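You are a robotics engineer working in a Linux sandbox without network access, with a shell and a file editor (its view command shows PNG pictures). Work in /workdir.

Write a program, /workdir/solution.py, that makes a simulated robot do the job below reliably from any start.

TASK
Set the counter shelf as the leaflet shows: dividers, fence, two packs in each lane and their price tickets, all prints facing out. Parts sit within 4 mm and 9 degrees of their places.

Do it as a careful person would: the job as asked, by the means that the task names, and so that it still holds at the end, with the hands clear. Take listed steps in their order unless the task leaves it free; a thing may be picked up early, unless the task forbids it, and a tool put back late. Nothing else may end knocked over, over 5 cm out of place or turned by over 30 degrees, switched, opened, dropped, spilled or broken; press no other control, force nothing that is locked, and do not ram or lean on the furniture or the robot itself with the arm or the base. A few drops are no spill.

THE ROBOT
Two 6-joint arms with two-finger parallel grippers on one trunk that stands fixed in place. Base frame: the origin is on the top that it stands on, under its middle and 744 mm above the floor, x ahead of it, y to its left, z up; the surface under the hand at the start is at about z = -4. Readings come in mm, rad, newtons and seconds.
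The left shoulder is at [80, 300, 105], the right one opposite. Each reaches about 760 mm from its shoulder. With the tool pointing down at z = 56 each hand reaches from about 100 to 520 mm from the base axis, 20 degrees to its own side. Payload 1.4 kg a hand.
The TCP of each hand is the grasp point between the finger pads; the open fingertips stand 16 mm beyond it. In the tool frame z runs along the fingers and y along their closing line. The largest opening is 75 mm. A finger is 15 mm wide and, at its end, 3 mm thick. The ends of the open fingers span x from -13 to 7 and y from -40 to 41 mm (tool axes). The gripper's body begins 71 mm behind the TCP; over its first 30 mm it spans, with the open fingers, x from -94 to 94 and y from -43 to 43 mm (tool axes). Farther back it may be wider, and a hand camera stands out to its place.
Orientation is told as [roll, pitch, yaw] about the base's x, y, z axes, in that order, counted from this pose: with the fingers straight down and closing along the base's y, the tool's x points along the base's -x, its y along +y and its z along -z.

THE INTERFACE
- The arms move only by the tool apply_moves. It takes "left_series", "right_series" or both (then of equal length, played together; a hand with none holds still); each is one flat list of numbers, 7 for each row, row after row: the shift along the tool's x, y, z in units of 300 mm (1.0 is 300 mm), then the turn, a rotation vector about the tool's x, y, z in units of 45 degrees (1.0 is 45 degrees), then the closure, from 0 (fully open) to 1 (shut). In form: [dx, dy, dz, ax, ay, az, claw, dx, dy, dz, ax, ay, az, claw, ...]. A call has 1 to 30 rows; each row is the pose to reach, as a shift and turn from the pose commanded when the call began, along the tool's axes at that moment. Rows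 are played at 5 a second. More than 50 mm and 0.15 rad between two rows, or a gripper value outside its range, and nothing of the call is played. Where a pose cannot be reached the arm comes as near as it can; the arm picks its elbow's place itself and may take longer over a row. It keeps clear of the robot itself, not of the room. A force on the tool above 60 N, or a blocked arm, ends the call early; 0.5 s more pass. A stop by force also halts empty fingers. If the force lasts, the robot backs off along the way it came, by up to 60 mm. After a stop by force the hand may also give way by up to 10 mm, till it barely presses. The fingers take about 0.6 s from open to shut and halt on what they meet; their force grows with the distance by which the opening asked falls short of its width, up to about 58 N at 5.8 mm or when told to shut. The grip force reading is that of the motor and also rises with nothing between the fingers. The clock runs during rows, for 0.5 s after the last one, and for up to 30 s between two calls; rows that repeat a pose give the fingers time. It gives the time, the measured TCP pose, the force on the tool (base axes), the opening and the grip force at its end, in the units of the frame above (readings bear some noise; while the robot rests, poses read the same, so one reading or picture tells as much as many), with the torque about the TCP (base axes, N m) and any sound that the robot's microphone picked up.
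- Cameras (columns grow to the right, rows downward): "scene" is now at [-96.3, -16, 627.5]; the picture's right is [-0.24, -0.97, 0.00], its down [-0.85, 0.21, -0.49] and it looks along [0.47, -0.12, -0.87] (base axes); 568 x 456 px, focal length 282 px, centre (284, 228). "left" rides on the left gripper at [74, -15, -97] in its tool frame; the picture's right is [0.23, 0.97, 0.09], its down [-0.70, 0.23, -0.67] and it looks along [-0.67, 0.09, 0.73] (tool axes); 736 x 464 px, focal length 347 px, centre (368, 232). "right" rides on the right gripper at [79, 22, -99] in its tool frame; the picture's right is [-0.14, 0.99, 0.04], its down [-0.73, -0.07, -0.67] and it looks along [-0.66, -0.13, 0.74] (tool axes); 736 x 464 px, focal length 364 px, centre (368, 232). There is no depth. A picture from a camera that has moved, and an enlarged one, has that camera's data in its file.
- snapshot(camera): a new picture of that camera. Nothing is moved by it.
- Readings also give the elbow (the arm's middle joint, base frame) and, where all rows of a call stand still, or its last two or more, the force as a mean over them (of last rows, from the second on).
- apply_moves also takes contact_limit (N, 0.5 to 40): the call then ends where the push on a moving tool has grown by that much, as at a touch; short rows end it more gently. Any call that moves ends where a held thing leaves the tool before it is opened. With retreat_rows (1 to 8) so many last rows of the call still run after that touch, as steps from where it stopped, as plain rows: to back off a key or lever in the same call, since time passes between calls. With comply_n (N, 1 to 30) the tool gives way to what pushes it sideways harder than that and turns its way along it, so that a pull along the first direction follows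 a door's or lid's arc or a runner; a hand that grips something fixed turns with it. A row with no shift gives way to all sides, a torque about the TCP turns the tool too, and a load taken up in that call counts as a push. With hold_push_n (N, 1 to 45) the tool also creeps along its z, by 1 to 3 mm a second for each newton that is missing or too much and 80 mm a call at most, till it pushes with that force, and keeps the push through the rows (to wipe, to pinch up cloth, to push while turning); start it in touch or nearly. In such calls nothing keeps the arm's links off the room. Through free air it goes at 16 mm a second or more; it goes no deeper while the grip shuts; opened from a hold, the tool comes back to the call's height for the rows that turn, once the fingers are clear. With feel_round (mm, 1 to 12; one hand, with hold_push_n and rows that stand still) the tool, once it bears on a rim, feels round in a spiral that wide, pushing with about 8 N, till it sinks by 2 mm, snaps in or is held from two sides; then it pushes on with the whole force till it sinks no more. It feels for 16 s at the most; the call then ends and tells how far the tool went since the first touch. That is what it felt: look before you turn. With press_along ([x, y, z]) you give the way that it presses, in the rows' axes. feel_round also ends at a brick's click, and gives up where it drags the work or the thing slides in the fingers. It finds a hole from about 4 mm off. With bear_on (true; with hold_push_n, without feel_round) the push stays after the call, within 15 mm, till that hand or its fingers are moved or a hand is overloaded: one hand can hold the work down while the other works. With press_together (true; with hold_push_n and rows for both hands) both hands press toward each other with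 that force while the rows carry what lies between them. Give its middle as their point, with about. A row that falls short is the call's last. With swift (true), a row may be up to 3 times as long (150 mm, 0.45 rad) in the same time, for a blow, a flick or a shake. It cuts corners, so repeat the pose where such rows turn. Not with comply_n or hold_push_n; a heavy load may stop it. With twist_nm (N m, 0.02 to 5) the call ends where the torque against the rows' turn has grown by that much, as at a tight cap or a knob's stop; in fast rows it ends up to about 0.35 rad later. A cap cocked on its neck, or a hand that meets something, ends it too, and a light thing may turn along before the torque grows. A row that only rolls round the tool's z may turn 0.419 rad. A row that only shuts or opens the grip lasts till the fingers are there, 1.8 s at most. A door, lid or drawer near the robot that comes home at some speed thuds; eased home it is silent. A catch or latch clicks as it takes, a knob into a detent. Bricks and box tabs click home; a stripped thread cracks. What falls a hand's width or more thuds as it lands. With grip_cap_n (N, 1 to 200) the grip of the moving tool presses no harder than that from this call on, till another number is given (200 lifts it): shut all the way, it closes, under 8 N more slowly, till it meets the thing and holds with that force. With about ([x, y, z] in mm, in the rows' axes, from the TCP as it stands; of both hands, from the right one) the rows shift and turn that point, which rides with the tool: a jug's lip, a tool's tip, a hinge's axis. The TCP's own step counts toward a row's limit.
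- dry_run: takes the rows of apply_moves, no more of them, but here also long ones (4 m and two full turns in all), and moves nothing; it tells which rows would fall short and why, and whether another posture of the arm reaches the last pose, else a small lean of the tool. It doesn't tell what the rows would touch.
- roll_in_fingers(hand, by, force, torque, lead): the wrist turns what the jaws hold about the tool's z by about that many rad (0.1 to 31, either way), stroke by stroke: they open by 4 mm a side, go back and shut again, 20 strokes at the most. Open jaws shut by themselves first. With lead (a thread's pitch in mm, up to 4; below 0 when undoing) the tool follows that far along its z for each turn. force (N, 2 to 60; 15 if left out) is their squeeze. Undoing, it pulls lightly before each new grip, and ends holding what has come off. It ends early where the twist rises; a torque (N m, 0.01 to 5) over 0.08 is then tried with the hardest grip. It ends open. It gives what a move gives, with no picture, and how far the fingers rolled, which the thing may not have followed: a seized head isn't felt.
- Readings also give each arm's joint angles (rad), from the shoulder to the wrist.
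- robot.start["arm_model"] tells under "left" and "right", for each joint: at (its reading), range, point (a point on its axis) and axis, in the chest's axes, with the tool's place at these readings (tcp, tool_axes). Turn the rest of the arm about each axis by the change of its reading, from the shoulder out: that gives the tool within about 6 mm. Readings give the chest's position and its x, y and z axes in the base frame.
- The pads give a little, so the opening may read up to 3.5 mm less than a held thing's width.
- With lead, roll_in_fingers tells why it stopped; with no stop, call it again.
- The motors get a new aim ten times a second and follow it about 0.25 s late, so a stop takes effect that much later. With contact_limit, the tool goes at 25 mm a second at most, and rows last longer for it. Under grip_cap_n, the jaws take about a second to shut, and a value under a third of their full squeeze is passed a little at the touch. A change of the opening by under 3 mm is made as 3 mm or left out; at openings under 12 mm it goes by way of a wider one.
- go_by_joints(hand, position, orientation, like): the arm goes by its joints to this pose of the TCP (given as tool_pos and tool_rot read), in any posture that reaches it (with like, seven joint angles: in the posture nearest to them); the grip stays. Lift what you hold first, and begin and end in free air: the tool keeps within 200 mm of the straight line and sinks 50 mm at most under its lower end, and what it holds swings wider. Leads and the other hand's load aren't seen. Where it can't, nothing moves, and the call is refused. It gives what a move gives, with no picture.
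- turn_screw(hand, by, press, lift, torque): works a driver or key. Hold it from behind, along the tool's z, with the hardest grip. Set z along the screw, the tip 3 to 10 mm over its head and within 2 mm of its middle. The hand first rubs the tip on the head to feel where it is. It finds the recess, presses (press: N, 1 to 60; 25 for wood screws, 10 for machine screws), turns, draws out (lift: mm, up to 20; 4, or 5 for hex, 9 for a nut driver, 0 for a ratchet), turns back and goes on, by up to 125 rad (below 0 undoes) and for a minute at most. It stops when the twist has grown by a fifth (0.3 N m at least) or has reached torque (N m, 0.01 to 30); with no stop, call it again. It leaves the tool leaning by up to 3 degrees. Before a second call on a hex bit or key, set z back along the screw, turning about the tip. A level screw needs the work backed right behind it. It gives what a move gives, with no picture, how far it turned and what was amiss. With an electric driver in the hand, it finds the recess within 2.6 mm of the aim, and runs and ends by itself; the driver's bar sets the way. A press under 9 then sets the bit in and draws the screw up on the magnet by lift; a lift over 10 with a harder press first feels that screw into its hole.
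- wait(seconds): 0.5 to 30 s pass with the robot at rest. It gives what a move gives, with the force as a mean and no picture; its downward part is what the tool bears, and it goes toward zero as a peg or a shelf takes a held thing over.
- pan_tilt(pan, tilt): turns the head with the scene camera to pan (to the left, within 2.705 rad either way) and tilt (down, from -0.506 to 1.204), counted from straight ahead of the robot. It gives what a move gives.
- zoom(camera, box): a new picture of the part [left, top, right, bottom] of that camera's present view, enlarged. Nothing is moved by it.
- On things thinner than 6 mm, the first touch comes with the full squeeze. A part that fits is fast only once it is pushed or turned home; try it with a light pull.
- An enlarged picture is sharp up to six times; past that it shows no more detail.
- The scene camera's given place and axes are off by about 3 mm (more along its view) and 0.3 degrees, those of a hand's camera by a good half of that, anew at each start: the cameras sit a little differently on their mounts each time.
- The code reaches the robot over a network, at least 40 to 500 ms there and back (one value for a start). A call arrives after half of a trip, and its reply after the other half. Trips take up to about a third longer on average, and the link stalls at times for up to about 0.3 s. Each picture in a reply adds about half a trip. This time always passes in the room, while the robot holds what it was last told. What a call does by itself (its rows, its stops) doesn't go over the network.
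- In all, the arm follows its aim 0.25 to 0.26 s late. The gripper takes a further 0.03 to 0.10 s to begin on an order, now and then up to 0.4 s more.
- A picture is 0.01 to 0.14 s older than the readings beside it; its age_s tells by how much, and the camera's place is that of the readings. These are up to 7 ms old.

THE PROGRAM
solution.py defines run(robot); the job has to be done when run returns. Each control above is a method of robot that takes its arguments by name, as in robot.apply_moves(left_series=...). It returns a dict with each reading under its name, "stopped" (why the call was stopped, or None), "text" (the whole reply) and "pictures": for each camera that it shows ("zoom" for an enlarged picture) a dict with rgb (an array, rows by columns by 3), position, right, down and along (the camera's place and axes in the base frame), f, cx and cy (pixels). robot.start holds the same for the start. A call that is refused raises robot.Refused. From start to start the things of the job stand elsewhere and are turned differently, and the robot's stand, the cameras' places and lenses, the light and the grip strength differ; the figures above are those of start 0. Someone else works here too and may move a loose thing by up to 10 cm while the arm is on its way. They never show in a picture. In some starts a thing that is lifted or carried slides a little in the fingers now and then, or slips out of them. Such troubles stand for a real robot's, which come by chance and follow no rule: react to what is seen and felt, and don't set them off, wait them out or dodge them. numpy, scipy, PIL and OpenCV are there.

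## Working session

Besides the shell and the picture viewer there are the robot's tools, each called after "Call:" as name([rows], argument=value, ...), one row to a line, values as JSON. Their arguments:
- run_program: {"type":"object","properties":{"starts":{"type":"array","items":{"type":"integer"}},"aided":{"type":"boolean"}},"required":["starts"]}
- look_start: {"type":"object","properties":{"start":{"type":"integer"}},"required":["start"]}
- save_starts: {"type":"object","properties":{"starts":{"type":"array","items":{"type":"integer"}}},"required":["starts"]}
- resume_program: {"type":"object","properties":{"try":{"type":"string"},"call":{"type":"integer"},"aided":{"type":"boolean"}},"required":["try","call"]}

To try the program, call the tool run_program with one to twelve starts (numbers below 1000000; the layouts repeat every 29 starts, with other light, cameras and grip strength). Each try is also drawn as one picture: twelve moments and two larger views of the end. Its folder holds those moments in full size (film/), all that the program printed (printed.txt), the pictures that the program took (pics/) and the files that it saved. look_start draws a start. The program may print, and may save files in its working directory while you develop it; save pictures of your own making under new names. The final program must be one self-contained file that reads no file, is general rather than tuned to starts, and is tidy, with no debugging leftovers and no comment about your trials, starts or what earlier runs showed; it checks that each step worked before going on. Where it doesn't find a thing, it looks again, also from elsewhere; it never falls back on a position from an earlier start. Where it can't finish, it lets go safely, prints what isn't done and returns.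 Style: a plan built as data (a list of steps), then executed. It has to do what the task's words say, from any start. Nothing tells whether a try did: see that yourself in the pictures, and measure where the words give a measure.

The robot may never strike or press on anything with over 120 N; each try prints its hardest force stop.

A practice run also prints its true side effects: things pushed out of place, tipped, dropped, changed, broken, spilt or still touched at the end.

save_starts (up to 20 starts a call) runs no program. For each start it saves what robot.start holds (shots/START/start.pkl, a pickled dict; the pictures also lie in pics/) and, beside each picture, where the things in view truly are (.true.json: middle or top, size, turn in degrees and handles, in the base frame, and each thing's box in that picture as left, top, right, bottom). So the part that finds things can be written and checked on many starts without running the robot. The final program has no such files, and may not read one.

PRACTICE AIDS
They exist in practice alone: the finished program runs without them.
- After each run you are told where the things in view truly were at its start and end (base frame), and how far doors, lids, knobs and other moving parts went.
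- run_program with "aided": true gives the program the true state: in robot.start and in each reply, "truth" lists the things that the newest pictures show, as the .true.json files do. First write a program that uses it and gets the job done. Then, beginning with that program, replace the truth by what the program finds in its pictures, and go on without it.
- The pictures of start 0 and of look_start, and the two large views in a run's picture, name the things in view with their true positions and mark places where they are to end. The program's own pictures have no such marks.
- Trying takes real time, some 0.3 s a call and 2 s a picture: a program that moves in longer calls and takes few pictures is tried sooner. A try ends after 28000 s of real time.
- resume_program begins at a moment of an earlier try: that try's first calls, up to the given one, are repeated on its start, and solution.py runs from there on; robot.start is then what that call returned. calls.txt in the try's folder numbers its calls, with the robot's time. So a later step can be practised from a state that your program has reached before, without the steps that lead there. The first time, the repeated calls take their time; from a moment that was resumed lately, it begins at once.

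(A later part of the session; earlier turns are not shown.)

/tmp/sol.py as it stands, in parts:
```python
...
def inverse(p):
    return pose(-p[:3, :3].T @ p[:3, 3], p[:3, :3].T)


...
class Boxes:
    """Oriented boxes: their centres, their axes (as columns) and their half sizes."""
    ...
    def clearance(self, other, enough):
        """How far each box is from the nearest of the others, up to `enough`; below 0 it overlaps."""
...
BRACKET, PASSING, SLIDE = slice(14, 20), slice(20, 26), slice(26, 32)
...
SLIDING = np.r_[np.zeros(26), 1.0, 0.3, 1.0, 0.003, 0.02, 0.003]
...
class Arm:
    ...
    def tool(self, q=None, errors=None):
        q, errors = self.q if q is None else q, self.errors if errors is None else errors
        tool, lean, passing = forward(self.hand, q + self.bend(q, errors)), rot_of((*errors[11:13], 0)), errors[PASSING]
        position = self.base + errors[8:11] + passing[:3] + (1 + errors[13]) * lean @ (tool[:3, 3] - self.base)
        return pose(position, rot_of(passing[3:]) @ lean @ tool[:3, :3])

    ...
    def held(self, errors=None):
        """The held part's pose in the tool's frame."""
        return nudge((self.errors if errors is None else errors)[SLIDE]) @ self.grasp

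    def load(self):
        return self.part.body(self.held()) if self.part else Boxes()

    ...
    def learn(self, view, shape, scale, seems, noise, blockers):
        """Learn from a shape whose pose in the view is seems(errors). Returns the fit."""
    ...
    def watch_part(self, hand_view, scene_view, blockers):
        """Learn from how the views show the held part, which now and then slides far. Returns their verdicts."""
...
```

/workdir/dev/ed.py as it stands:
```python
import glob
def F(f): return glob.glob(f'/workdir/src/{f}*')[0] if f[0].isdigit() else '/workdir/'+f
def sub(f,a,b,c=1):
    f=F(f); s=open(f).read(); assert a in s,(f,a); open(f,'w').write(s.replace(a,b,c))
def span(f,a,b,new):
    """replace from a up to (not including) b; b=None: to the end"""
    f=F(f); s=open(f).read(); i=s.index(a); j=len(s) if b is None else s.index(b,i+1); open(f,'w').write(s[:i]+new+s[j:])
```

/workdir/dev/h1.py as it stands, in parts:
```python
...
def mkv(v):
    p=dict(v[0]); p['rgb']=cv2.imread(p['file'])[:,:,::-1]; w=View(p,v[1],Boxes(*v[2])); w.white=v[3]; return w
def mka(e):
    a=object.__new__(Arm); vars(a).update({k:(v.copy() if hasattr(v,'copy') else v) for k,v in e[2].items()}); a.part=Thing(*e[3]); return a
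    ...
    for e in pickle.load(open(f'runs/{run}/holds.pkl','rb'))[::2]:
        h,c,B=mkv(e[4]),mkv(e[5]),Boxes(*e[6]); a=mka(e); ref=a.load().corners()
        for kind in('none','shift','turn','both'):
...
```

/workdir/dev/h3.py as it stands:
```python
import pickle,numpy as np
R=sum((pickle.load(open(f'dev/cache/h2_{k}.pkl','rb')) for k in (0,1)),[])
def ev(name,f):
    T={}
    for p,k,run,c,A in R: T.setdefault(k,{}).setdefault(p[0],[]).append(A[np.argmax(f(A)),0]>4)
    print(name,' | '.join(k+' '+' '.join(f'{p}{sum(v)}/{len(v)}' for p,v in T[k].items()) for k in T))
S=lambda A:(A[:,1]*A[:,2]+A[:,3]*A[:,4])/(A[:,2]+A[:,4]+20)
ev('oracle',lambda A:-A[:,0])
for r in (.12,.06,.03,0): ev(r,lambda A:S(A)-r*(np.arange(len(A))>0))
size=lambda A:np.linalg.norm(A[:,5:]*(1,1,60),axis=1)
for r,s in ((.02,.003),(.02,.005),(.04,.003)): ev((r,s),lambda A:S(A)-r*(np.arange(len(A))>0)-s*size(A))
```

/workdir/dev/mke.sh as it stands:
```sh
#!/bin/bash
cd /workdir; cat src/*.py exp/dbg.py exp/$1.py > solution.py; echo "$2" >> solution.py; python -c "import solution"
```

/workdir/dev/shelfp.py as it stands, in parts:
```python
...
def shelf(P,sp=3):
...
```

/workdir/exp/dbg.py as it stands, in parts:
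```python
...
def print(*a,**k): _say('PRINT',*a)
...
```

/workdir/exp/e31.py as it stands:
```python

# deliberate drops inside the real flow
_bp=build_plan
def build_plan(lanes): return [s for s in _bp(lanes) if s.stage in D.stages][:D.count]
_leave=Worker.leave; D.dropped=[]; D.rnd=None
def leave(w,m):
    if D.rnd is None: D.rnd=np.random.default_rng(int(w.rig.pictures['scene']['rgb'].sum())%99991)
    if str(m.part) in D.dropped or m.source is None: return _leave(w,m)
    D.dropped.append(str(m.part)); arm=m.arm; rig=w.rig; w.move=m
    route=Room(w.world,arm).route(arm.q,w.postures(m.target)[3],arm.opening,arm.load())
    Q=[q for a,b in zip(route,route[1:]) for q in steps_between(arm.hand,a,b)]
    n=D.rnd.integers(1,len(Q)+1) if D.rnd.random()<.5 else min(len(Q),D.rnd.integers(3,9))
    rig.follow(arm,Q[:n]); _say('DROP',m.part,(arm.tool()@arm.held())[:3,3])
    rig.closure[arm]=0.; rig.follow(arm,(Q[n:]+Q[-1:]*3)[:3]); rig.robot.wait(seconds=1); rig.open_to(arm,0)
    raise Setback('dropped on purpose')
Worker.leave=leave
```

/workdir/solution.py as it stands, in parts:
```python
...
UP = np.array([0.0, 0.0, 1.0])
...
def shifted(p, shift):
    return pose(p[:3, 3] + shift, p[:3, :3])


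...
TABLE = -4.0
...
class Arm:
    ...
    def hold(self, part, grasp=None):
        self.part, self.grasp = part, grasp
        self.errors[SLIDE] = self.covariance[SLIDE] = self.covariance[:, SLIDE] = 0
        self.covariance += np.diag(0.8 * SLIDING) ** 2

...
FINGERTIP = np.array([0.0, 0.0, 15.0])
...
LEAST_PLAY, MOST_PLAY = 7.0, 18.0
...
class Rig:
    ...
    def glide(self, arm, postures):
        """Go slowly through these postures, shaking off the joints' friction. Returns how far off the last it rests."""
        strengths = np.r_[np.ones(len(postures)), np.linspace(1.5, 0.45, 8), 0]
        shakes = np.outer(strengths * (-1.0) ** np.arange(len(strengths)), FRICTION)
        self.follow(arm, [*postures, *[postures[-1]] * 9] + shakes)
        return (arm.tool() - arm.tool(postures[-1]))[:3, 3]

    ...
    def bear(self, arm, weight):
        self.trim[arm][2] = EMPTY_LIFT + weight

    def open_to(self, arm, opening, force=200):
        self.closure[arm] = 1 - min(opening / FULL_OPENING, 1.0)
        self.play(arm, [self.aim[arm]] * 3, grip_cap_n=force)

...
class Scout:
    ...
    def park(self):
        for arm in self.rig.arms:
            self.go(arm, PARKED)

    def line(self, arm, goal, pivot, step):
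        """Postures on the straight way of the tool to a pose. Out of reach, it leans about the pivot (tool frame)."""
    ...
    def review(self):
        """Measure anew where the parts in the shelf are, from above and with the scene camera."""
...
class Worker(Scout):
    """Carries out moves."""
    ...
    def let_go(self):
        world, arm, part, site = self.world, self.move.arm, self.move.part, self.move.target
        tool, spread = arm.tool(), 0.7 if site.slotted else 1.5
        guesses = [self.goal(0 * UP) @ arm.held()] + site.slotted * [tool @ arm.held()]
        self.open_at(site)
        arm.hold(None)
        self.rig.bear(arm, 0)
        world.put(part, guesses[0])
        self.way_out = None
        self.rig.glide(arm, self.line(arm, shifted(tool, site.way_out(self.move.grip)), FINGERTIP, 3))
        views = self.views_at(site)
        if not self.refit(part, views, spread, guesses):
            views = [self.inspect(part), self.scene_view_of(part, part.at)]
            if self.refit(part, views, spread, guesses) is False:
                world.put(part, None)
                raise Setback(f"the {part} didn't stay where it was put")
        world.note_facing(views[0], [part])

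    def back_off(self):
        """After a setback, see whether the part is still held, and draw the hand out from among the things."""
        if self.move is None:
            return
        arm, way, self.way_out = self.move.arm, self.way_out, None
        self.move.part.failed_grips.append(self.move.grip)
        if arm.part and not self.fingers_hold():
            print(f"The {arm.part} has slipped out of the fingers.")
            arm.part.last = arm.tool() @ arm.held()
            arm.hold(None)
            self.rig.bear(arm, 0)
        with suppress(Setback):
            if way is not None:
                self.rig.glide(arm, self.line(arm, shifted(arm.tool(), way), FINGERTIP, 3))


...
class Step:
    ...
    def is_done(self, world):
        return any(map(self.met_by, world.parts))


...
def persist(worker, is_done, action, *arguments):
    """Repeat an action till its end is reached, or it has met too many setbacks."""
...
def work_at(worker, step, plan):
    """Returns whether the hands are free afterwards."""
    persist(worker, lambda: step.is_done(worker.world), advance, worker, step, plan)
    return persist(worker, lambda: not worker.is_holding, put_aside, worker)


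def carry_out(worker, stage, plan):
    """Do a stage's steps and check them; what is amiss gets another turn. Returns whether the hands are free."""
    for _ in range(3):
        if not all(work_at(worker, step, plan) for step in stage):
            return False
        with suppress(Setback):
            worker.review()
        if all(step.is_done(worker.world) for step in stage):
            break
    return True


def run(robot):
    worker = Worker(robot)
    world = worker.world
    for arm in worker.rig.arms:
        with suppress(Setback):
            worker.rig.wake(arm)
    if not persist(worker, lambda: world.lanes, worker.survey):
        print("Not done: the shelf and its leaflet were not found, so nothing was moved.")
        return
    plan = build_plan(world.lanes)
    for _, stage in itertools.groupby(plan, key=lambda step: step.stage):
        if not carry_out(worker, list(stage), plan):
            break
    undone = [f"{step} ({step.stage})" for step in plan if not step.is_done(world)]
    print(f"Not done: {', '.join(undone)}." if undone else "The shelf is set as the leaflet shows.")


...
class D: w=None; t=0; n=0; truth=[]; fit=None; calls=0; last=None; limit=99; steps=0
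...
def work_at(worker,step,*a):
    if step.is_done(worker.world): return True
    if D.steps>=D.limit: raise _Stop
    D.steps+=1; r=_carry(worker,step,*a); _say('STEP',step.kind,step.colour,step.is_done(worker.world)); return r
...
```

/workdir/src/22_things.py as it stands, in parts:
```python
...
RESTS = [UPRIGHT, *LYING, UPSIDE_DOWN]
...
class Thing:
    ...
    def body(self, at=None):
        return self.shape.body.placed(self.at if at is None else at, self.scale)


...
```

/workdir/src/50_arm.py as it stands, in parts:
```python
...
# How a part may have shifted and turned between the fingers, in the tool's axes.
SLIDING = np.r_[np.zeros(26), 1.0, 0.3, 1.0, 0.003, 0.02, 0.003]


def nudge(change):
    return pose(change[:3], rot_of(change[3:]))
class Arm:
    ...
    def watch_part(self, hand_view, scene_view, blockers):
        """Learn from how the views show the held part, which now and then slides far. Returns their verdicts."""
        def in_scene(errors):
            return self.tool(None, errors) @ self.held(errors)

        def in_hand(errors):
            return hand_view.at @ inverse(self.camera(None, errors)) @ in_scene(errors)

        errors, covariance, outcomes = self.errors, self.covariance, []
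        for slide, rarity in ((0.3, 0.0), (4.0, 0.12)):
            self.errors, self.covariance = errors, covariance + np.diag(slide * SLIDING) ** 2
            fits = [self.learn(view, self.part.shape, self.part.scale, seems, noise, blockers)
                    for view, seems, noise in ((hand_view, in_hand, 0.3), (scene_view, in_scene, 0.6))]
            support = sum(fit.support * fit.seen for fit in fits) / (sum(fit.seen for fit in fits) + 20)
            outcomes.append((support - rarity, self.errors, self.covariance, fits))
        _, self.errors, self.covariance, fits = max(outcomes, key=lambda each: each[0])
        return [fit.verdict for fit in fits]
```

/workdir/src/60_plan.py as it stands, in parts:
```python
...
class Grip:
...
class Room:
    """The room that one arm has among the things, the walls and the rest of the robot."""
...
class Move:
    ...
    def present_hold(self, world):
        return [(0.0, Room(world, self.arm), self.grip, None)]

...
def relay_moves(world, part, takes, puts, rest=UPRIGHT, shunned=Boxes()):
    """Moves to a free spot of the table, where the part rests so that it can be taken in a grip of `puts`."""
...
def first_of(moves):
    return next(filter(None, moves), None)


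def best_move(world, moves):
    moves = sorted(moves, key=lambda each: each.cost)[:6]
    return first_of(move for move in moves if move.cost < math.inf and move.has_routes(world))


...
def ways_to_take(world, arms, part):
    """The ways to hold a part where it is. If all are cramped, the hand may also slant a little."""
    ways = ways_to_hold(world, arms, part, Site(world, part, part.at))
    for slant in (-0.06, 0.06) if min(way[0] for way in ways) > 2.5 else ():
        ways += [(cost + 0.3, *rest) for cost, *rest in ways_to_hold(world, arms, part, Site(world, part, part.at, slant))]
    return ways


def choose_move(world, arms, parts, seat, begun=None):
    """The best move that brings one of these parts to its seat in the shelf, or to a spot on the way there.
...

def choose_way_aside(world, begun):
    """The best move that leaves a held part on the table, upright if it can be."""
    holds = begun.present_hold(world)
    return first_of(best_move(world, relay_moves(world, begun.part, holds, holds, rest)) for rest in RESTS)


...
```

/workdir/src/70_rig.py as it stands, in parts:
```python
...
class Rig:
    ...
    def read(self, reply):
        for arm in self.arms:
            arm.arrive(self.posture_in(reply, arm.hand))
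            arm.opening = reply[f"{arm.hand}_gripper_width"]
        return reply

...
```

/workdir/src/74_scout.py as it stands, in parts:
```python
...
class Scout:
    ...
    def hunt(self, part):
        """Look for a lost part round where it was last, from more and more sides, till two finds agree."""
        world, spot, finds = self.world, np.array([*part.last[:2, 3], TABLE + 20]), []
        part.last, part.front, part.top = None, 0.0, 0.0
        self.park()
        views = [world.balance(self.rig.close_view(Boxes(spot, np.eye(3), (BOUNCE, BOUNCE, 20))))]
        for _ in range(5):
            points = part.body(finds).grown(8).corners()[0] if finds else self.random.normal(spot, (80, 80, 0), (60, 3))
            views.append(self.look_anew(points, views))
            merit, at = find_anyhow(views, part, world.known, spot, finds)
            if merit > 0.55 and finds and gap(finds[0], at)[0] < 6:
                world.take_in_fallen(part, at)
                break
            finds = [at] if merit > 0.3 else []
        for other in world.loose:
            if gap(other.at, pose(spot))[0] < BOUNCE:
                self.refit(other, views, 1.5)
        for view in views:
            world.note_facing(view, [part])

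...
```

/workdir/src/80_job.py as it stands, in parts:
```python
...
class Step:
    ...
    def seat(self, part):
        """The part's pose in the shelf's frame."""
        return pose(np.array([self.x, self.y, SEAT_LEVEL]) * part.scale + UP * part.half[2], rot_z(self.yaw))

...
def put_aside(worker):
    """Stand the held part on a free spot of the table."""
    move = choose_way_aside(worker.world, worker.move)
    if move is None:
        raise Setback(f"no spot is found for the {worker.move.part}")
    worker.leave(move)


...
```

```bash
cd /workdir && cat >> dev/h3.py <<'E'
np.set_printoptions(precision=2,suppress=True,linewidth=200)
for p,k,run,c,A in R:
    i=np.argmax(S(A)-.05*(np.arange(len(A))>0)-.003*size(A)); ok=np.flatnonzero(A[:,0]<4)
    if A[i,0]>4 and k in('none','shift') and len(ok): print(p[0],k,run[-2:],c,A[i],A[ok[S(A)[ok].argmax()]][:5])
E
python dev/h3.py | tail -n +9
```

```text
p shift 30 1467 [ 4.72  0.93 19.    0.79 12.   -0.04  6.    0.  ] [ 1.28  0.99 19.    0.71 10.  ]
t shift 30 2046 [ 4.99  0.87 36.    0.82 12.    1.53  1.93 -0.03] [ 0.54  0.81 32.    0.97 14.  ]
t shift 40 1558 [ 5.87  0.75 38.    0.81 14.    2.09  2.77 -0.03] [ 1.19  0.74 34.    0.85 14.  ]
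d none 46 132 [ 7.01  0.64 77.    0.62 77.    3.51  4.41 -0.09] [ 0.    0.54 81.    0.59 76.  ]
d shift 46 132 [ 4.56  0.72 75.    0.62 77.    7.88 10.18 -0.1 ] [ 1.54  0.6  81.    0.55 76.  ]
d none 46 141 [ 5.55  0.64 60.    0.69 56.    2.33  4.72 -0.01] [ 1.19  0.54 63.    0.61 53.  ]
d shift 46 141 [ 5.62  0.6  60.    0.68 56.    5.78  9.65 -0.01] [ 0.38  0.57 63.    0.32 51.  ]
p shift 46 660 [  5.01   0.63  60.     0.75 164.    -8.21  10.35  -0.02] [  2.41   0.6   62.     0.74 164.  ]
p shift 46 733 [ 11.84   0.74 129.     0.64  94.     1.35   5.2   -0.03] [  0.83   0.67 131.     0.8  102.  ]
p none 30 1471 [ 6.    0.9  19.    0.9  19.   -0.04  6.    0.  ] [ 0.    0.99 19.    0.67  9.  ]
p shift 30 1471 [ 4.72  0.94 19.    0.83 11.   -0.04  6.    0.  ] [ 1.28  0.99 19.    0.71  9.  ]
p shift 30 1627 [ 9.7   1.   19.    0.63 14.   -0.02 12.   -0.12] [ 0.42  1.   19.    0.52  7.  ]
t shift 40 1619 [ 9.69  0.49 49.    0.71 30.    0.09  0.   -0.  ] [ 1.96  0.62 30.    0.85 20.  ]
d none 46 135 [ 6.56  0.63 77.    0.69 77.    3.13  4.3  -0.1 ] [ 3.74  0.61 80.    0.64 76.  ]
d shift 46 135 [ 4.22  0.68 75.    0.66 76.    4.48  5.31 -0.1 ] [ 0.89  0.53 80.    0.6  75.  ]
p shift 46 663 [  4.47   0.63  60.     0.73 160.    -8.36   9.7   -0.02] [  1.59   0.57  62.     0.73 162.  ]
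t shift 46 1077 [ 5.24  0.76 38.    0.84 19.    1.74  1.74 -0.01] [ 0.5   0.72 34.    0.89 20.  ]
```

```bash
cd /workdir && python - <<'E'
import re,glob,numpy as np
A=[]
for f in sorted(glob.glob('runs/03[12]_*/log.txt')):
    G=[(np.array(m[1].split(),float),m[2]) for m in re.finditer(r'glide \d+ off \[(.*?)\] trim \[(.*?)\]',open(f).read())]
    A+=[a[0] for a,b in zip(G,G[1:]) if a[1].split()[:2]!=b[1].split()[:2]]
A=np.array(A); print(len(A)); print(np.percentile(A,[0,.2,1,99,99.8,100],axis=0).T.round(1))
E
cat > /tmp/e.py <<'E'
from ed import *
span('50','        errors, covariance, outcomes =','        _, self.errors','''        errors, covariance, outcomes = self.errors, self.covariance, []
        down = -self.tool()[2, :3] * (1, 0, 1)
        for slid, drop, swing in ((False, 0, 0), *itertools.product([True], SLIDE_DROPS, SLIDE_SWINGS)):
            self.errors, self.covariance = errors.copy(), covariance + np.diag((2.5 if slid else 0.3) * SLIDING) ** 2
            self.errors[SLIDE] += (*drop * down, 0, swing, 0)
            fits = [self.learn(view, self.part.shape, self.part.scale, seems, noise, blockers)
                    for view, seems, noise in ((hand_view, in_hand, 0.3), (scene_view, in_scene, 0.6))]
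            support = (sum(fit.support * fit.seen for fit in fits) + 10 - 6 * slid) / (sum(fit.seen for fit in fits) + 20)
            rarity = 0.02 * slid + 0.002 * np.linalg.norm((self.errors - errors)[SLIDE] / SLIDING[SLIDE])
            outcomes.append((support - rarity, self.errors, self.covariance, fits))
''')
sub('50','''0.003, 0.02, 0.003]
''','''0.003, 0.02, 0.003]
# Where else to look for it: how far it may have dropped and swung.
SLIDE_DROPS, SLIDE_SWINGS = (0, 5, 11), (0, -0.12, 0.12, -0.24, 0.24)
''')
sub('60','''        return [(0.0, Room(world, self.arm), self.grip, None)]''','''        return [(0.0, Room(world, self.arm), Grip(inverse(self.arm.held()), self.grip.width, 0.0), None)]''')
span('60','def choose_way_aside',None,'''def choose_way_aside(world, part, takes):
    """The best move that leaves a part on the table, upright if it can be."""
    return first_of(best_move(world, relay_moves(world, part, takes, takes, rest)) for rest in RESTS)


def choose_next_move(world, arms, parts, seat):
    """A move toward having one of these parts at the seat. Whatever is amiss there is dealt with first."""
    place = parts[0].body(world.shelf.at @ seat)
    for other in world.parts:
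        if other.seat is not None and other.body().clearance(place, 1)[0] < -3:
            if other not in parts:
                return choose_way_aside(world, other, ways_to_take(world, arms, other))
            parts = [other]
    groups = [group for group in ([part for part in parts if part.seat is not None], parts) if group]
    return (first_of(choose_move(world, arms, group, seat) for group in groups)
            or first_of(choose(world, arms, part) for choose in (choose_rolling_move, choose_clearing_move) for part in parts))
''')
sub('80','choose_way_aside(worker.world, worker.move)','choose_way_aside(worker.world, worker.move.part, worker.move.present_hold(worker.world))')
sub('74','if merit > 0.55 and finds','if merit > (0.55 if part.shape.faint else 0.42) and finds')
E
PYTHONPATH=dev python /tmp/e.py; sed -i 's/a=mka(e); ref=/a=mka(e); a.watch_part(h,c,B); ref=/' dev/h1.py; export OMP_NUM_THREADS=1 OPENBLAS_NUM_THREADS=1; python dev/h1.py 032_start30 032_start40 & python - <<'E'
import sys; sys.path.insert(0,'dev')
from h1 import *
for run in ('035_start6','032_start46','032_start30','032_start40'):
  for e in pickle.load(open(f'runs/{run}/holds.pkl','rb')):
    if run[2]=='5' and 340<e[0]<660 or run[2]=='5' and e[0]>780: continue
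    a=mka(e); b=a.errors[SLIDE].copy(); v=a.watch_part(mkv(e[4]),mkv(e[5]),Boxes(*e[6])); d=(a.errors[SLIDE]-b)[[0,2,4]]*(1,1,57)
    if np.abs(d).max()>2.5: print(run[-2:],e[0],a.part.kind[0],d.round(1),end='; ')
E
wait
```

```text
1588
[[ -7.   -5.3  -3.2   2.5   5.5  10.9]
 [ -6.5  -4.4  -2.4   2.6   5.5   9.4]
 [-14.2 -10.3  -5.7   4.7   8.1  14.2]]
t6 121 p [-2.5  4.6  6.6]; t6 331 p [10.9 11.4  1.7]; t6 334 p [-0.2 -0.3 13.7]; t6 337 p [  4.8   4.1 -14.1]; t6 681 p [1.5 5.7 3.6]; t6 757 p [ 0.3  7.5 -0. ]; 46 132 d [ 3.4  3.8 -5.3]; 46 135 d [ 2.9  3.7 -5.5]; 46 141 d [ 2.1  4.2 -0.6]; 46 456 p [0.9 2.8 0.2]; 46 660 p [-5.9  7.3 -0.7]; 46 663 p [-5.2  5.4 -0.4]; 46 733 p [ 1.8  5.7 -3.4]; 30 1735 p [-0.7  2.6  0.1]; 30 1764 p [1.6 8.4 2. ]; 30 1947 t [ 1.   0.9 -6.8]; divi both 12 bad 3 unseen 0 | divi none 12 bad 0 unseen 0 | divi shift 12 bad 0 unseen 0 | divi turn 12 bad 0 unseen 0
fenc both 4 bad 0 unseen 0 | fenc none 4 bad 0 unseen 0 | fenc shift 4 bad 0 unseen 0 | fenc turn 4 bad 0 unseen 0
pack both 40 bad 0 unseen 0 | pack none 40 bad 0 unseen 0 | pack shift 40 bad 1 unseen 0 | pack turn 40 bad 2 unseen 0
tick both 14 bad 3 unseen 0 | tick none 14 bad 0 unseen 0 | tick shift 14 bad 0 unseen 0 | tick turn 14 bad 0 unseen 0
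209
```

```bash
cd /workdir && cat > /tmp/e.py <<'E'
from ed import *
sub('75','''    def back_off(self):''','''    def lay_down(self):
        """Lower the held part till it bears on whatever is below, let go and withdraw."""
        arm = self.move.arm
        tool, part = arm.tool(), arm.part
        for depth in np.arange(10, tool[2, 3] - TABLE, 10):
            if self.rig.glide(arm, self.line(arm, shifted(tool, -UP * depth), FINGERTIP, 3))[2] > 6:
                break
        part.last = arm.tool() @ arm.held()
        self.rig.open_to(arm, self.move.grip.width + LEAST_PLAY)
        self.rig.unload(arm)
        self.rig.glide(arm, self.line(arm, shifted(arm.tool(), UP * 45), FINGERTIP, 3))

    def back_off(self):''')
sub('75','''        arm.hold(None)
        self.rig.bear(arm, 0)
        world.put''','''        self.rig.unload(arm)
        world.put''')
sub('75','''            arm.hold(None)
            self.rig.bear(arm, 0)
''','''            self.rig.unload(arm)
''')
sub('70','''    def open_to(''','''    def unload(self, arm):
        arm.hold(None)
        self.bear(arm, 0)

    def open_to(''')
sub('80','''    return persist(worker, lambda: not worker.is_holding, put_aside, worker)
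''','''    return any(persist(worker, lambda: not worker.is_holding, action, worker) for action in (put_aside, Worker.lay_down))
''')
span('80','def carry_out','def run','''def carry_out(worker, stage, plan):
    """Do a stage's steps and check them; what is amiss gets another turn. Returns whether the hands are free."""
    for _ in range(3):
        if all(step.is_done(worker.world) for step in stage):
            break
        if not all(work_at(worker, step, plan) for step in stage):
            return False
        with suppress(Setback):
            worker.review()
    return True


''')
sub('80','''    for _, stage in itertools.groupby(plan, key=lambda step: step.stage):
        if not carry_out(worker, list(stage), plan):
            break
''','''    stages = [list(stage) for _, stage in itertools.groupby(plan, key=lambda step: step.stage)]
    for stage in 2 * stages:  # the second round mends what a later step has disturbed
        if not carry_out(worker, stage, plan):
            break
    with suppress(Setback):
        worker.park()
''')
E
PYTHONPATH=dev python /tmp/e.py; cat >> exp/e31.py <<'E'
_cn=choose_next_move
def choose_next_move(world,arms,parts,seat):
    if D.calls>650: raise _Stop
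    F=[p for p in parts if p.top<99]
    return (F and _cn(world,arms,F,seat)) or _cn(world,arms,parts,seat)
E
dev/mke.sh e31 "D.stages=['back row']; D.count=3"; python -m pyflakes solution.py 2>&1 | head
```

```text
python3.13: No module named pyflakes
```

Call:
run_program(starts=[1,3,6,10,12,15,16,20], aided=true)

```text
start 1: the program ran to its end; ended at 303 s after 663 calls; force stops 0; side effects: none; picture: runs/036_start1/film.png
truly, at the start (base frame, mm): counter shelf middle [345.0, -63.0, 66.0], turned 129.0 degrees; shelf divider middle [191.0, 231.0, 30.0], turned -84.0 degrees; shelf divider middle [205.0, 202.0, 30.0], turned -87.0 degrees; shelf divider middle [202.0, 162.0, 30.0], turned -91.0 degrees; front fence middle [189.0, -67.0, 24.0], turned -84.0 degrees; tape pack middle [243.0, -467.0, 40.0], turned -40.0 degrees; tape pack middle [346.0, -390.0, 40.0], turned 125.0 degrees; red price ticket middle [267.0, -279.0, 24.0], turned 96.0 degrees; crayon box middle [260.0, 356.0, 48.0], turned -76.0 degrees; crayon box middle [393.0, 164.0, 48.0], turned -61.0 degrees; yellow price ticket middle [229.0, -277.0, 24.0], turned -70.0 degrees; chalk box middle [456.0, -416.0, 44.0], turned 70.0 degrees; chalk box middle [295.0, 192.0, 44.0], turned 162.0 degrees; blue price ticket middle [256.0, -372.0, 24.0], turned 98.0 degrees; glue stick pack middle [410.0, 266.0, 46.0], turned 112.0 degrees; glue stick pack middle [484.0, -248.0, 46.0], turned -80.0 degrees
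truly, at the end (base frame, mm): counter shelf middle [345.0, -63.0, 66.0], turned 129.0 degrees; shelf divider middle [191.0, 231.0, 30.0], turned -84.0 degrees; shelf divider middle [205.0, 202.0, 30.0], turned -87.0 degrees; shelf divider middle [202.0, 162.0, 30.0], turned -91.0 degrees; front fence middle [189.0, -67.0, 24.0], turned -84.0 degrees; tape pack middle [125.0, -129.0, 27.0], turned -162.0 degrees; red price ticket middle [267.0, -279.0, 24.0], turned 96.0 degrees; crayon box middle [393.0, 164.0, 48.0], turned -61.0 degrees; yellow price ticket middle [229.0, -277.0, 24.0], turned -70.0 degrees; chalk box middle [295.0, 192.0, 44.0], turned 162.0 degrees; glue stick pack middle [485.0, -248.0, 46.0], turned -79.0 degrees; leaflet middle [595.0, -22.0, 129.0], turned -84.0 degrees
cpu 53 calls 659
judge 0 ['red pack ([192.2, 167.7, -28.4], 69.0, 90)', 'blue pack ([194.6, -166.4, -15.9], 33.0, 0)']

start 3: the program ran to its end; ended at 978 s after 675 calls; force stops 0; side effects: none; picture: runs/036_start3/film.png
truly, at the start (base frame, mm): counter shelf middle [290.0, -272.0, 58.0], turned -99.0 degrees; shelf divider middle [223.0, -5.0, 22.0], turned -93.0 degrees; shelf divider middle [221.0, -46.0, 22.0], turned -93.0 degrees; shelf divider middle [216.0, -76.0, 22.0], turned -96.0 degrees; front fence middle [174.0, -299.0, 15.0], turned -93.0 degrees; tape pack middle [439.0, -139.0, 32.0], turned 68.0 degrees; tape pack middle [203.0, 47.0, 32.0], turned -157.0 degrees; red price ticket middle [175.0, -609.0, 15.0], turned -101.0 degrees; crayon box middle [412.0, -364.0, 40.0], turned -149.0 degrees; crayon box middle [85.0, -577.0, 40.0], turned 87.0 degrees; yellow price ticket middle [196.0, -608.0, 15.0], turned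 -103.0 degrees; chalk box middle [355.0, -541.0, 36.0], turned -159.0 degrees; chalk box middle [368.0, -46.0, 36.0], turned 149.0 degrees; blue price ticket middle [218.0, -520.0, 15.0], turned -93.0 degrees; glue stick pack middle [245.0, -676.0, 38.0], turned 44.0 degrees; glue stick pack middle [35.0, -489.0, 38.0], turned 102.0 degrees
truly, at the end (base frame, mm): counter shelf middle [290.0, -272.0, 58.0], turned -99.0 degrees; shelf divider middle [221.0, -46.0, 22.0], turned -93.0 degrees; shelf divider middle [216.0, -76.0, 22.0], turned -96.0 degrees; front fence middle [174.0, -299.0, 15.0], turned -92.0 degrees; tape pack middle [439.0, -139.0, 32.0], turned 68.0 degrees; tape pack middle [350.0, -175.0, 49.0], turned -99.0 degrees; red price ticket middle [175.0, -609.0, 15.0], turned -101.0 degrees; crayon box middle [397.0, -358.0, 40.0], turned -139.0 degrees; crayon box middle [85.0, -577.0, 40.0], turned 87.0 degrees; yellow price ticket middle [196.0, -608.0, 15.0], turned -103.0 degrees; chalk box middle [451.0, -394.0, 19.0], turned 162.0 degrees; chalk box middle [328.0, -315.0, 53.0], turned -100.0 degrees; blue price ticket middle [218.0, -520.0, 15.0], turned -93.0 degrees; glue stick pack middle [338.0, -538.0, 38.0], turned -120.0 degrees; glue stick pack middle [134.0, -392.0, 20.0], turned 176.0 degrees; orange price ticket middle [184.0, -510.0, 15.0], turned -100.0 degrees
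cpu 167 calls 671
judge 2 ['orange pack ([149.1, 43.8, -16.6], -21.0, 0)']

start 6: the program ran to its end; ended at 1080 s after 577 calls; force stops 0; side effects: none; picture: runs/036_start6/film.png
truly, at the start (base frame, mm): counter shelf middle [301.0, -35.0, 63.0], turned -97.0 degrees; shelf divider middle [250.0, 266.0, 28.0], turned -97.0 degrees; shelf divider middle [232.0, 240.0, 28.0], turned -86.0 degrees; shelf divider middle [249.0, 184.0, 28.0], turned -97.0 degrees; front fence middle [181.0, -24.0, 22.0], turned -97.0 degrees; tape pack middle [3.0, -126.0, 38.0], turned -103.0 degrees; tape pack middle [332.0, -415.0, 38.0], turned 94.0 degrees; red price ticket middle [174.0, -324.0, 22.0], turned 77.0 degrees; crayon box middle [502.0, 265.0, 46.0], turned 57.0 degrees; crayon box middle [417.0, -41.0, 46.0], turned 92.0 degrees; yellow price ticket middle [175.0, -237.0, 22.0], turned -103.0 degrees; chalk box middle [380.0, 265.0, 42.0], turned -121.0 degrees; chalk box middle [355.0, 152.0, 42.0], turned 150.0 degrees; blue price ticket middle [201.0, -328.0, 22.0], turned 83.0 degrees; glue stick pack middle [412.0, -162.0, 44.0], turned -140.0 degrees; glue stick pack middle [313.0, -256.0, 44.0], turned -128.0 degrees
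truly, at the end (base frame, mm): counter shelf middle [301.0, -35.0, 63.0], turned -97.0 degrees; front fence middle [181.0, -24.0, 22.0], turned -97.0 degrees; tape pack middle [358.0, 62.0, 54.0], turned -96.0 degrees; red price ticket middle [174.0, -324.0, 22.0], turned 77.0 degrees; crayon box middle [417.0, -41.0, 46.0], turned 92.0 degrees; yellow price ticket middle [175.0, -237.0, 22.0], turned -103.0 degrees; chalk box middle [268.0, 148.0, 50.0], turned -126.0 degrees; chalk box middle [340.0, -75.0, 58.0], turned -98.0 degrees; blue price ticket middle [201.0, -328.0, 22.0], turned 83.0 degrees; glue stick pack middle [412.0, -162.0, 44.0], turned -140.0 degrees; glue stick pack middle [331.0, -143.0, 60.0], turned -98.0 degrees; orange price ticket middle [209.0, -256.0, 22.0], turned -95.0 degrees
cpu 164 calls 573
judge 3 []

start 10: the program ran to its end; ended at 1057 s after 668 calls; force stops 0; side effects: none; picture: runs/036_start10/film.png
truly, at the start (base frame, mm): counter shelf middle [374.0, -24.0, 52.0], turned -64.0 degrees; shelf divider middle [217.0, 176.0, 18.0], turned -90.0 degrees; shelf divider middle [219.0, 149.0, 18.0], turned -84.0 degrees; shelf divider middle [226.0, 123.0, 18.0], turned -78.0 degrees; front fence middle [239.0, -97.0, 12.0], turned -78.0 degrees; tape pack middle [425.0, 272.0, 28.0], turned 118.0 degrees; tape pack middle [416.0, 178.0, 28.0], turned -104.0 degrees; red price ticket middle [338.0, -302.0, 12.0], turned -78.0 degrees; crayon box middle [510.0, -359.0, 35.0], turned -37.0 degrees; yellow price ticket middle [355.0, -376.0, 12.0], turned 102.0 degrees; chalk box middle [324.0, 264.0, 32.0], turned -108.0 degrees; chalk box middle [601.0, -307.0, 32.0], turned -145.0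 degrees; blue price ticket middle [306.0, -310.0, 12.0], turned 109.0 degrees; glue stick pack middle [401.0, -264.0, 33.0], turned 157.0 degrees; glue stick pack middle [153.0, 242.0, 33.0], turned 151.0 degrees; orange price ticket middle [325.0, -387.0, 12.0], turned -64.0 degrees
truly, at the end (base frame, mm): counter shelf middle [375.0, -24.0, 52.0], turned -64.0 degrees; shelf divider middle [219.0, 149.0, 18.0], turned -84.0 degrees; shelf divider middle [226.0, 123.0, 18.0], turned -78.0 degrees; front fence middle [239.0, -97.0, 12.0], turned -78.0 degrees; tape pack middle [425.0, 272.0, 28.0], turned 118.0 degrees; tape pack middle [371.0, 83.0, 43.0], turned -65.0 degrees; red price ticket middle [338.0, -302.0, 12.0], turned -78.0 degrees; crayon box middle [510.0, -359.0, 35.0], turned -37.0 degrees; chalk box middle [427.0, -36.0, 47.0], turned -65.0 degrees; chalk box middle [601.0, -307.0, 32.0], turned -145.0 degrees; blue price ticket middle [309.0, -314.0, 12.0], turned 106.0 degrees; glue stick pack middle [292.0, -259.0, 16.0], turned 125.0 degrees; leaflet middle [620.0, 1.0, 122.0], turned -79.0 degrees
cpu 120 calls 664
judge 2 ['orange pack ([77.0, -219.4, -31.4], -171.0, 90)']

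start 12: the program ran to its end; ended at 821 s after 682 calls; force stops 0; side effects: none; picture: runs/036_start12/film.png
truly, at the start (base frame, mm): counter shelf middle [323.0, -107.0, 58.0], turned -91.0 degrees; shelf divider middle [250.0, 170.0, 25.0], turned -91.0 degrees; shelf divider middle [240.0, 122.0, 25.0], turned -88.0 degrees; shelf divider middle [234.0, 98.0, 25.0], turned -93.0 degrees; front fence middle [223.0, -135.0, 19.0], turned -88.0 degrees; tape pack middle [465.0, -126.0, 34.0], turned 100.0 degrees; tape pack middle [251.0, 260.0, 34.0], turned -110.0 degrees; red price ticket middle [238.0, -360.0, 19.0], turned -86.0 degrees; crayon box middle [350.0, -521.0, 42.0], turned -37.0 degrees; crayon box middle [504.0, 121.0, 42.0], turned -150.0 degrees; yellow price ticket middle [275.0, -354.0, 19.0], turned -88.0 degrees; chalk box middle [396.0, -371.0, 38.0], turned 28.0 degrees; chalk box middle [117.0, -104.0, 38.0], turned 13.0 degrees; glue stick pack middle [489.0, -488.0, 40.0], turned -68.0 degrees; glue stick pack middle [456.0, 182.0, 40.0], turned 79.0 degrees; tester sign middle [451.0, 375.0, 53.0], turned -88.0 degrees
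truly, at the end (base frame, mm): counter shelf middle [323.0, -107.0, 58.0], turned -91.0 degrees; shelf divider middle [250.0, 170.0, 25.0], turned -91.0 degrees; shelf divider middle [240.0, 122.0, 25.0], turned -88.0 degrees; shelf divider middle [234.0, 98.0, 25.0], turned -93.0 degrees; front fence middle [223.0, -135.0, 19.0], turned -88.0 degrees; tape pack middle [465.0, -126.0, 34.0], turned 100.0 degrees; tape pack middle [366.0, -11.0, 49.0], turned -91.0 degrees; crayon box middle [504.0, 121.0, 42.0], turned -150.0 degrees; chalk box middle [363.0, -141.0, 53.0], turned -91.0 degrees; glue stick pack middle [149.0, 22.0, 15.0], turned 0.0 degrees; glue stick pack middle [456.0, 182.0, 40.0], turned 79.0 degrees; red swirl top middle [204.0, 310.0, 15.0], turned 49.0 degrees; blue swirl top middle [280.0, 338.0, 15.0], turned -22.0 degrees; green swirl top middle [161.0, 442.0, 15.0], turned -52.0 degrees; yellow swirl top middle [257.0, 435.0, 15.0], turned -72.0 degrees
cpu 117 calls 678
judge 2 ['orange pack ([-222.7, -217.5, -38.7], 91.0, 90)']

start 15: the program ran to its end; ended at 577 s after 735 calls; force stops 0; side effects: none; picture: runs/036_start15/film.png
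truly, at the start (base frame, mm): counter shelf middle [385.0, -19.0, 59.0], turned -97.0 degrees; shelf divider middle [298.0, 268.0, 24.0], turned -98.0 degrees; shelf divider middle [286.0, 240.0, 24.0], turned -94.0 degrees; shelf divider middle [287.0, 209.0, 24.0], turned -98.0 degrees; front fence middle [220.0, -19.0, 18.0], turned -98.0 degrees; tape pack middle [123.0, -75.0, 34.0], turned -16.0 degrees; tape pack middle [549.0, -383.0, 34.0], turned 22.0 degrees; red price ticket middle [208.0, -238.0, 18.0], turned -109.0 degrees; crayon box middle [163.0, 5.0, 42.0], turned 10.0 degrees; crayon box middle [486.0, 191.0, 42.0], turned 143.0 degrees; yellow price ticket middle [239.0, -313.0, 18.0], turned -97.0 degrees; chalk box middle [165.0, 330.0, 38.0], turned -76.0 degrees; chalk box middle [501.0, 287.0, 38.0], turned 89.0 degrees; blue price ticket middle [203.0, -318.0, 18.0], turned 79.0 degrees; glue stick pack middle [365.0, 299.0, 40.0], turned -136.0 degrees; glue stick pack middle [416.0, -321.0, 40.0], turned 166.0 degrees
truly, at the end (base frame, mm): counter shelf middle [385.0, -19.0, 59.0], turned -97.0 degrees; shelf divider middle [298.0, 268.0, 24.0], turned -98.0 degrees; shelf divider middle [286.0, 240.0, 24.0], turned -94.0 degrees; shelf divider middle [287.0, 209.0, 24.0], turned -98.0 degrees; front fence middle [219.0, -19.0, 18.0], turned -98.0 degrees; tape pack middle [440.0, 76.0, 50.0], turned -96.0 degrees; crayon box middle [486.0, 190.0, 42.0], turned 142.0 degrees; chalk box middle [476.0, 193.0, 133.0], turned 72.0 degrees; glue stick pack middle [365.0, 299.0, 40.0], turned -136.0 degrees; blue swirl top middle [458.0, 420.0, 13.0], turned 35.0 degrees; tester sign middle [545.0, 438.0, 57.0], turned -98.0 degrees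; orange swirl top middle [501.0, 483.0, 13.0], turned 163.0 degrees
cpu 102 calls 731
judge 1 ['blue pack ([-255.8, 20.6, 79.4], 169.0, 0)', 'orange pack ([193.1, 23.7, -15.6], -97.0, 0)']

start 16: the program ran to its end; ended at 803 s after 481 calls; force stops 0; side effects: none; picture: runs/036_start16/film.png
truly, at the start (base frame, mm): counter shelf middle [373.0, 41.0, 59.0], turned -71.0 degrees; shelf divider middle [330.0, 353.0, 27.0], turned -102.0 degrees; shelf divider middle [334.0, 324.0, 27.0], turned -111.0 degrees; shelf divider middle [300.0, 299.0, 27.0], turned -111.0 degrees; front fence middle [234.0, 75.0, 21.0], turned -102.0 degrees; tape pack middle [183.0, 117.0, 36.0], turned -103.0 degrees; tape pack middle [248.0, -285.0, 36.0], turned -173.0 degrees; red price ticket middle [194.0, -144.0, 21.0], turned -102.0 degrees; crayon box middle [353.0, -272.0, 44.0], turned 49.0 degrees; crayon box middle [237.0, 396.0, 44.0], turned 72.0 degrees; yellow price ticket middle [197.0, -228.0, 21.0], turned -87.0 degrees; chalk box middle [447.0, 289.0, 40.0], turned 168.0 degrees; chalk box middle [296.0, -165.0, 40.0], turned 60.0 degrees; blue price ticket middle [225.0, -142.0, 21.0], turned -85.0 degrees; glue stick pack middle [423.0, 408.0, 42.0], turned 95.0 degrees; glue stick pack middle [419.0, -383.0, 42.0], turned -60.0 degrees
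truly, at the end (base frame, mm): counter shelf middle [373.0, 41.0, 59.0], turned -71.0 degrees; front fence middle [234.0, 75.0, 21.0], turned -102.0 degrees; tape pack middle [380.0, 145.0, 51.0], turned -72.0 degrees; chalk box middle [422.0, 23.0, 55.0], turned -72.0 degrees; chalk box middle [296.0, -165.0, 40.0], turned 60.0 degrees; glue stick pack middle [441.0, -35.0, 57.0], turned -71.0 degrees
cpu 120 calls 477
judge 3 []

start 20: the program ran to its end; ended at 460 s after 674 calls; force stops 0; side effects: none; picture: runs/036_start20/film.png
truly, at the start (base frame, mm): counter shelf middle [347.0, 1.0, 61.0], turned -71.0 degrees; shelf divider middle [245.0, 255.0, 26.0], turned -93.0 degrees; shelf divider middle [243.0, 215.0, 26.0], turned -83.0 degrees; shelf divider middle [236.0, 174.0, 26.0], turned -88.0 degrees; front fence middle [228.0, -53.0, 20.0], turned -85.0 degrees; tape pack middle [478.0, 271.0, 36.0], turned -53.0 degrees; tape pack middle [85.0, 128.0, 36.0], turned 14.0 degrees; red price ticket middle [308.0, -347.0, 20.0], turned -85.0 degrees; crayon box middle [458.0, -340.0, 44.0], turned 58.0 degrees; crayon box middle [333.0, 274.0, 44.0], turned 137.0 degrees; yellow price ticket middle [301.0, -268.0, 20.0], turned 95.0 degrees; chalk box middle [140.0, -19.0, 40.0], turned 13.0 degrees; chalk box middle [374.0, -266.0, 40.0], turned 174.0 degrees; blue price ticket middle [279.0, -347.0, 20.0], turned 97.0 degrees; glue stick pack middle [320.0, -446.0, 42.0], turned -59.0 degrees; glue stick pack middle [492.0, -15.0, 42.0], turned -68.0 degrees
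truly, at the end (base frame, mm): counter shelf middle [347.0, 1.0, 61.0], turned -71.0 degrees; shelf divider middle [236.0, 174.0, 26.0], turned -88.0 degrees; front fence middle [228.0, -53.0, 20.0], turned -85.0 degrees; red price ticket middle [308.0, -347.0, 20.0], turned -85.0 degrees; crayon box middle [458.0, -340.0, 44.0], turned 58.0 degrees; yellow price ticket middle [301.0, -268.0, 20.0], turned 95.0 degrees; chalk box middle [105.0, -96.0, 23.0], turned 86.0 degrees; chalk box middle [374.0, -266.0, 40.0], turned 174.0 degrees; blue price ticket middle [279.0, -347.0, 20.0], turned 97.0 degrees; glue stick pack middle [320.0, -446.0, 42.0], turned -59.0 degrees; glue stick pack middle [492.0, -15.0, 42.0], turned -68.0 degrees; orange price ticket middle [262.0, -272.0, 20.0], turned -83.0 degrees
cpu 136 calls 670
judge 0 ['red pack ([-2.3, -13.9, 5.0], -1.0, 30)', 'blue pack ([227.3, -104.8, -15.0], -115.0, 0)']
```

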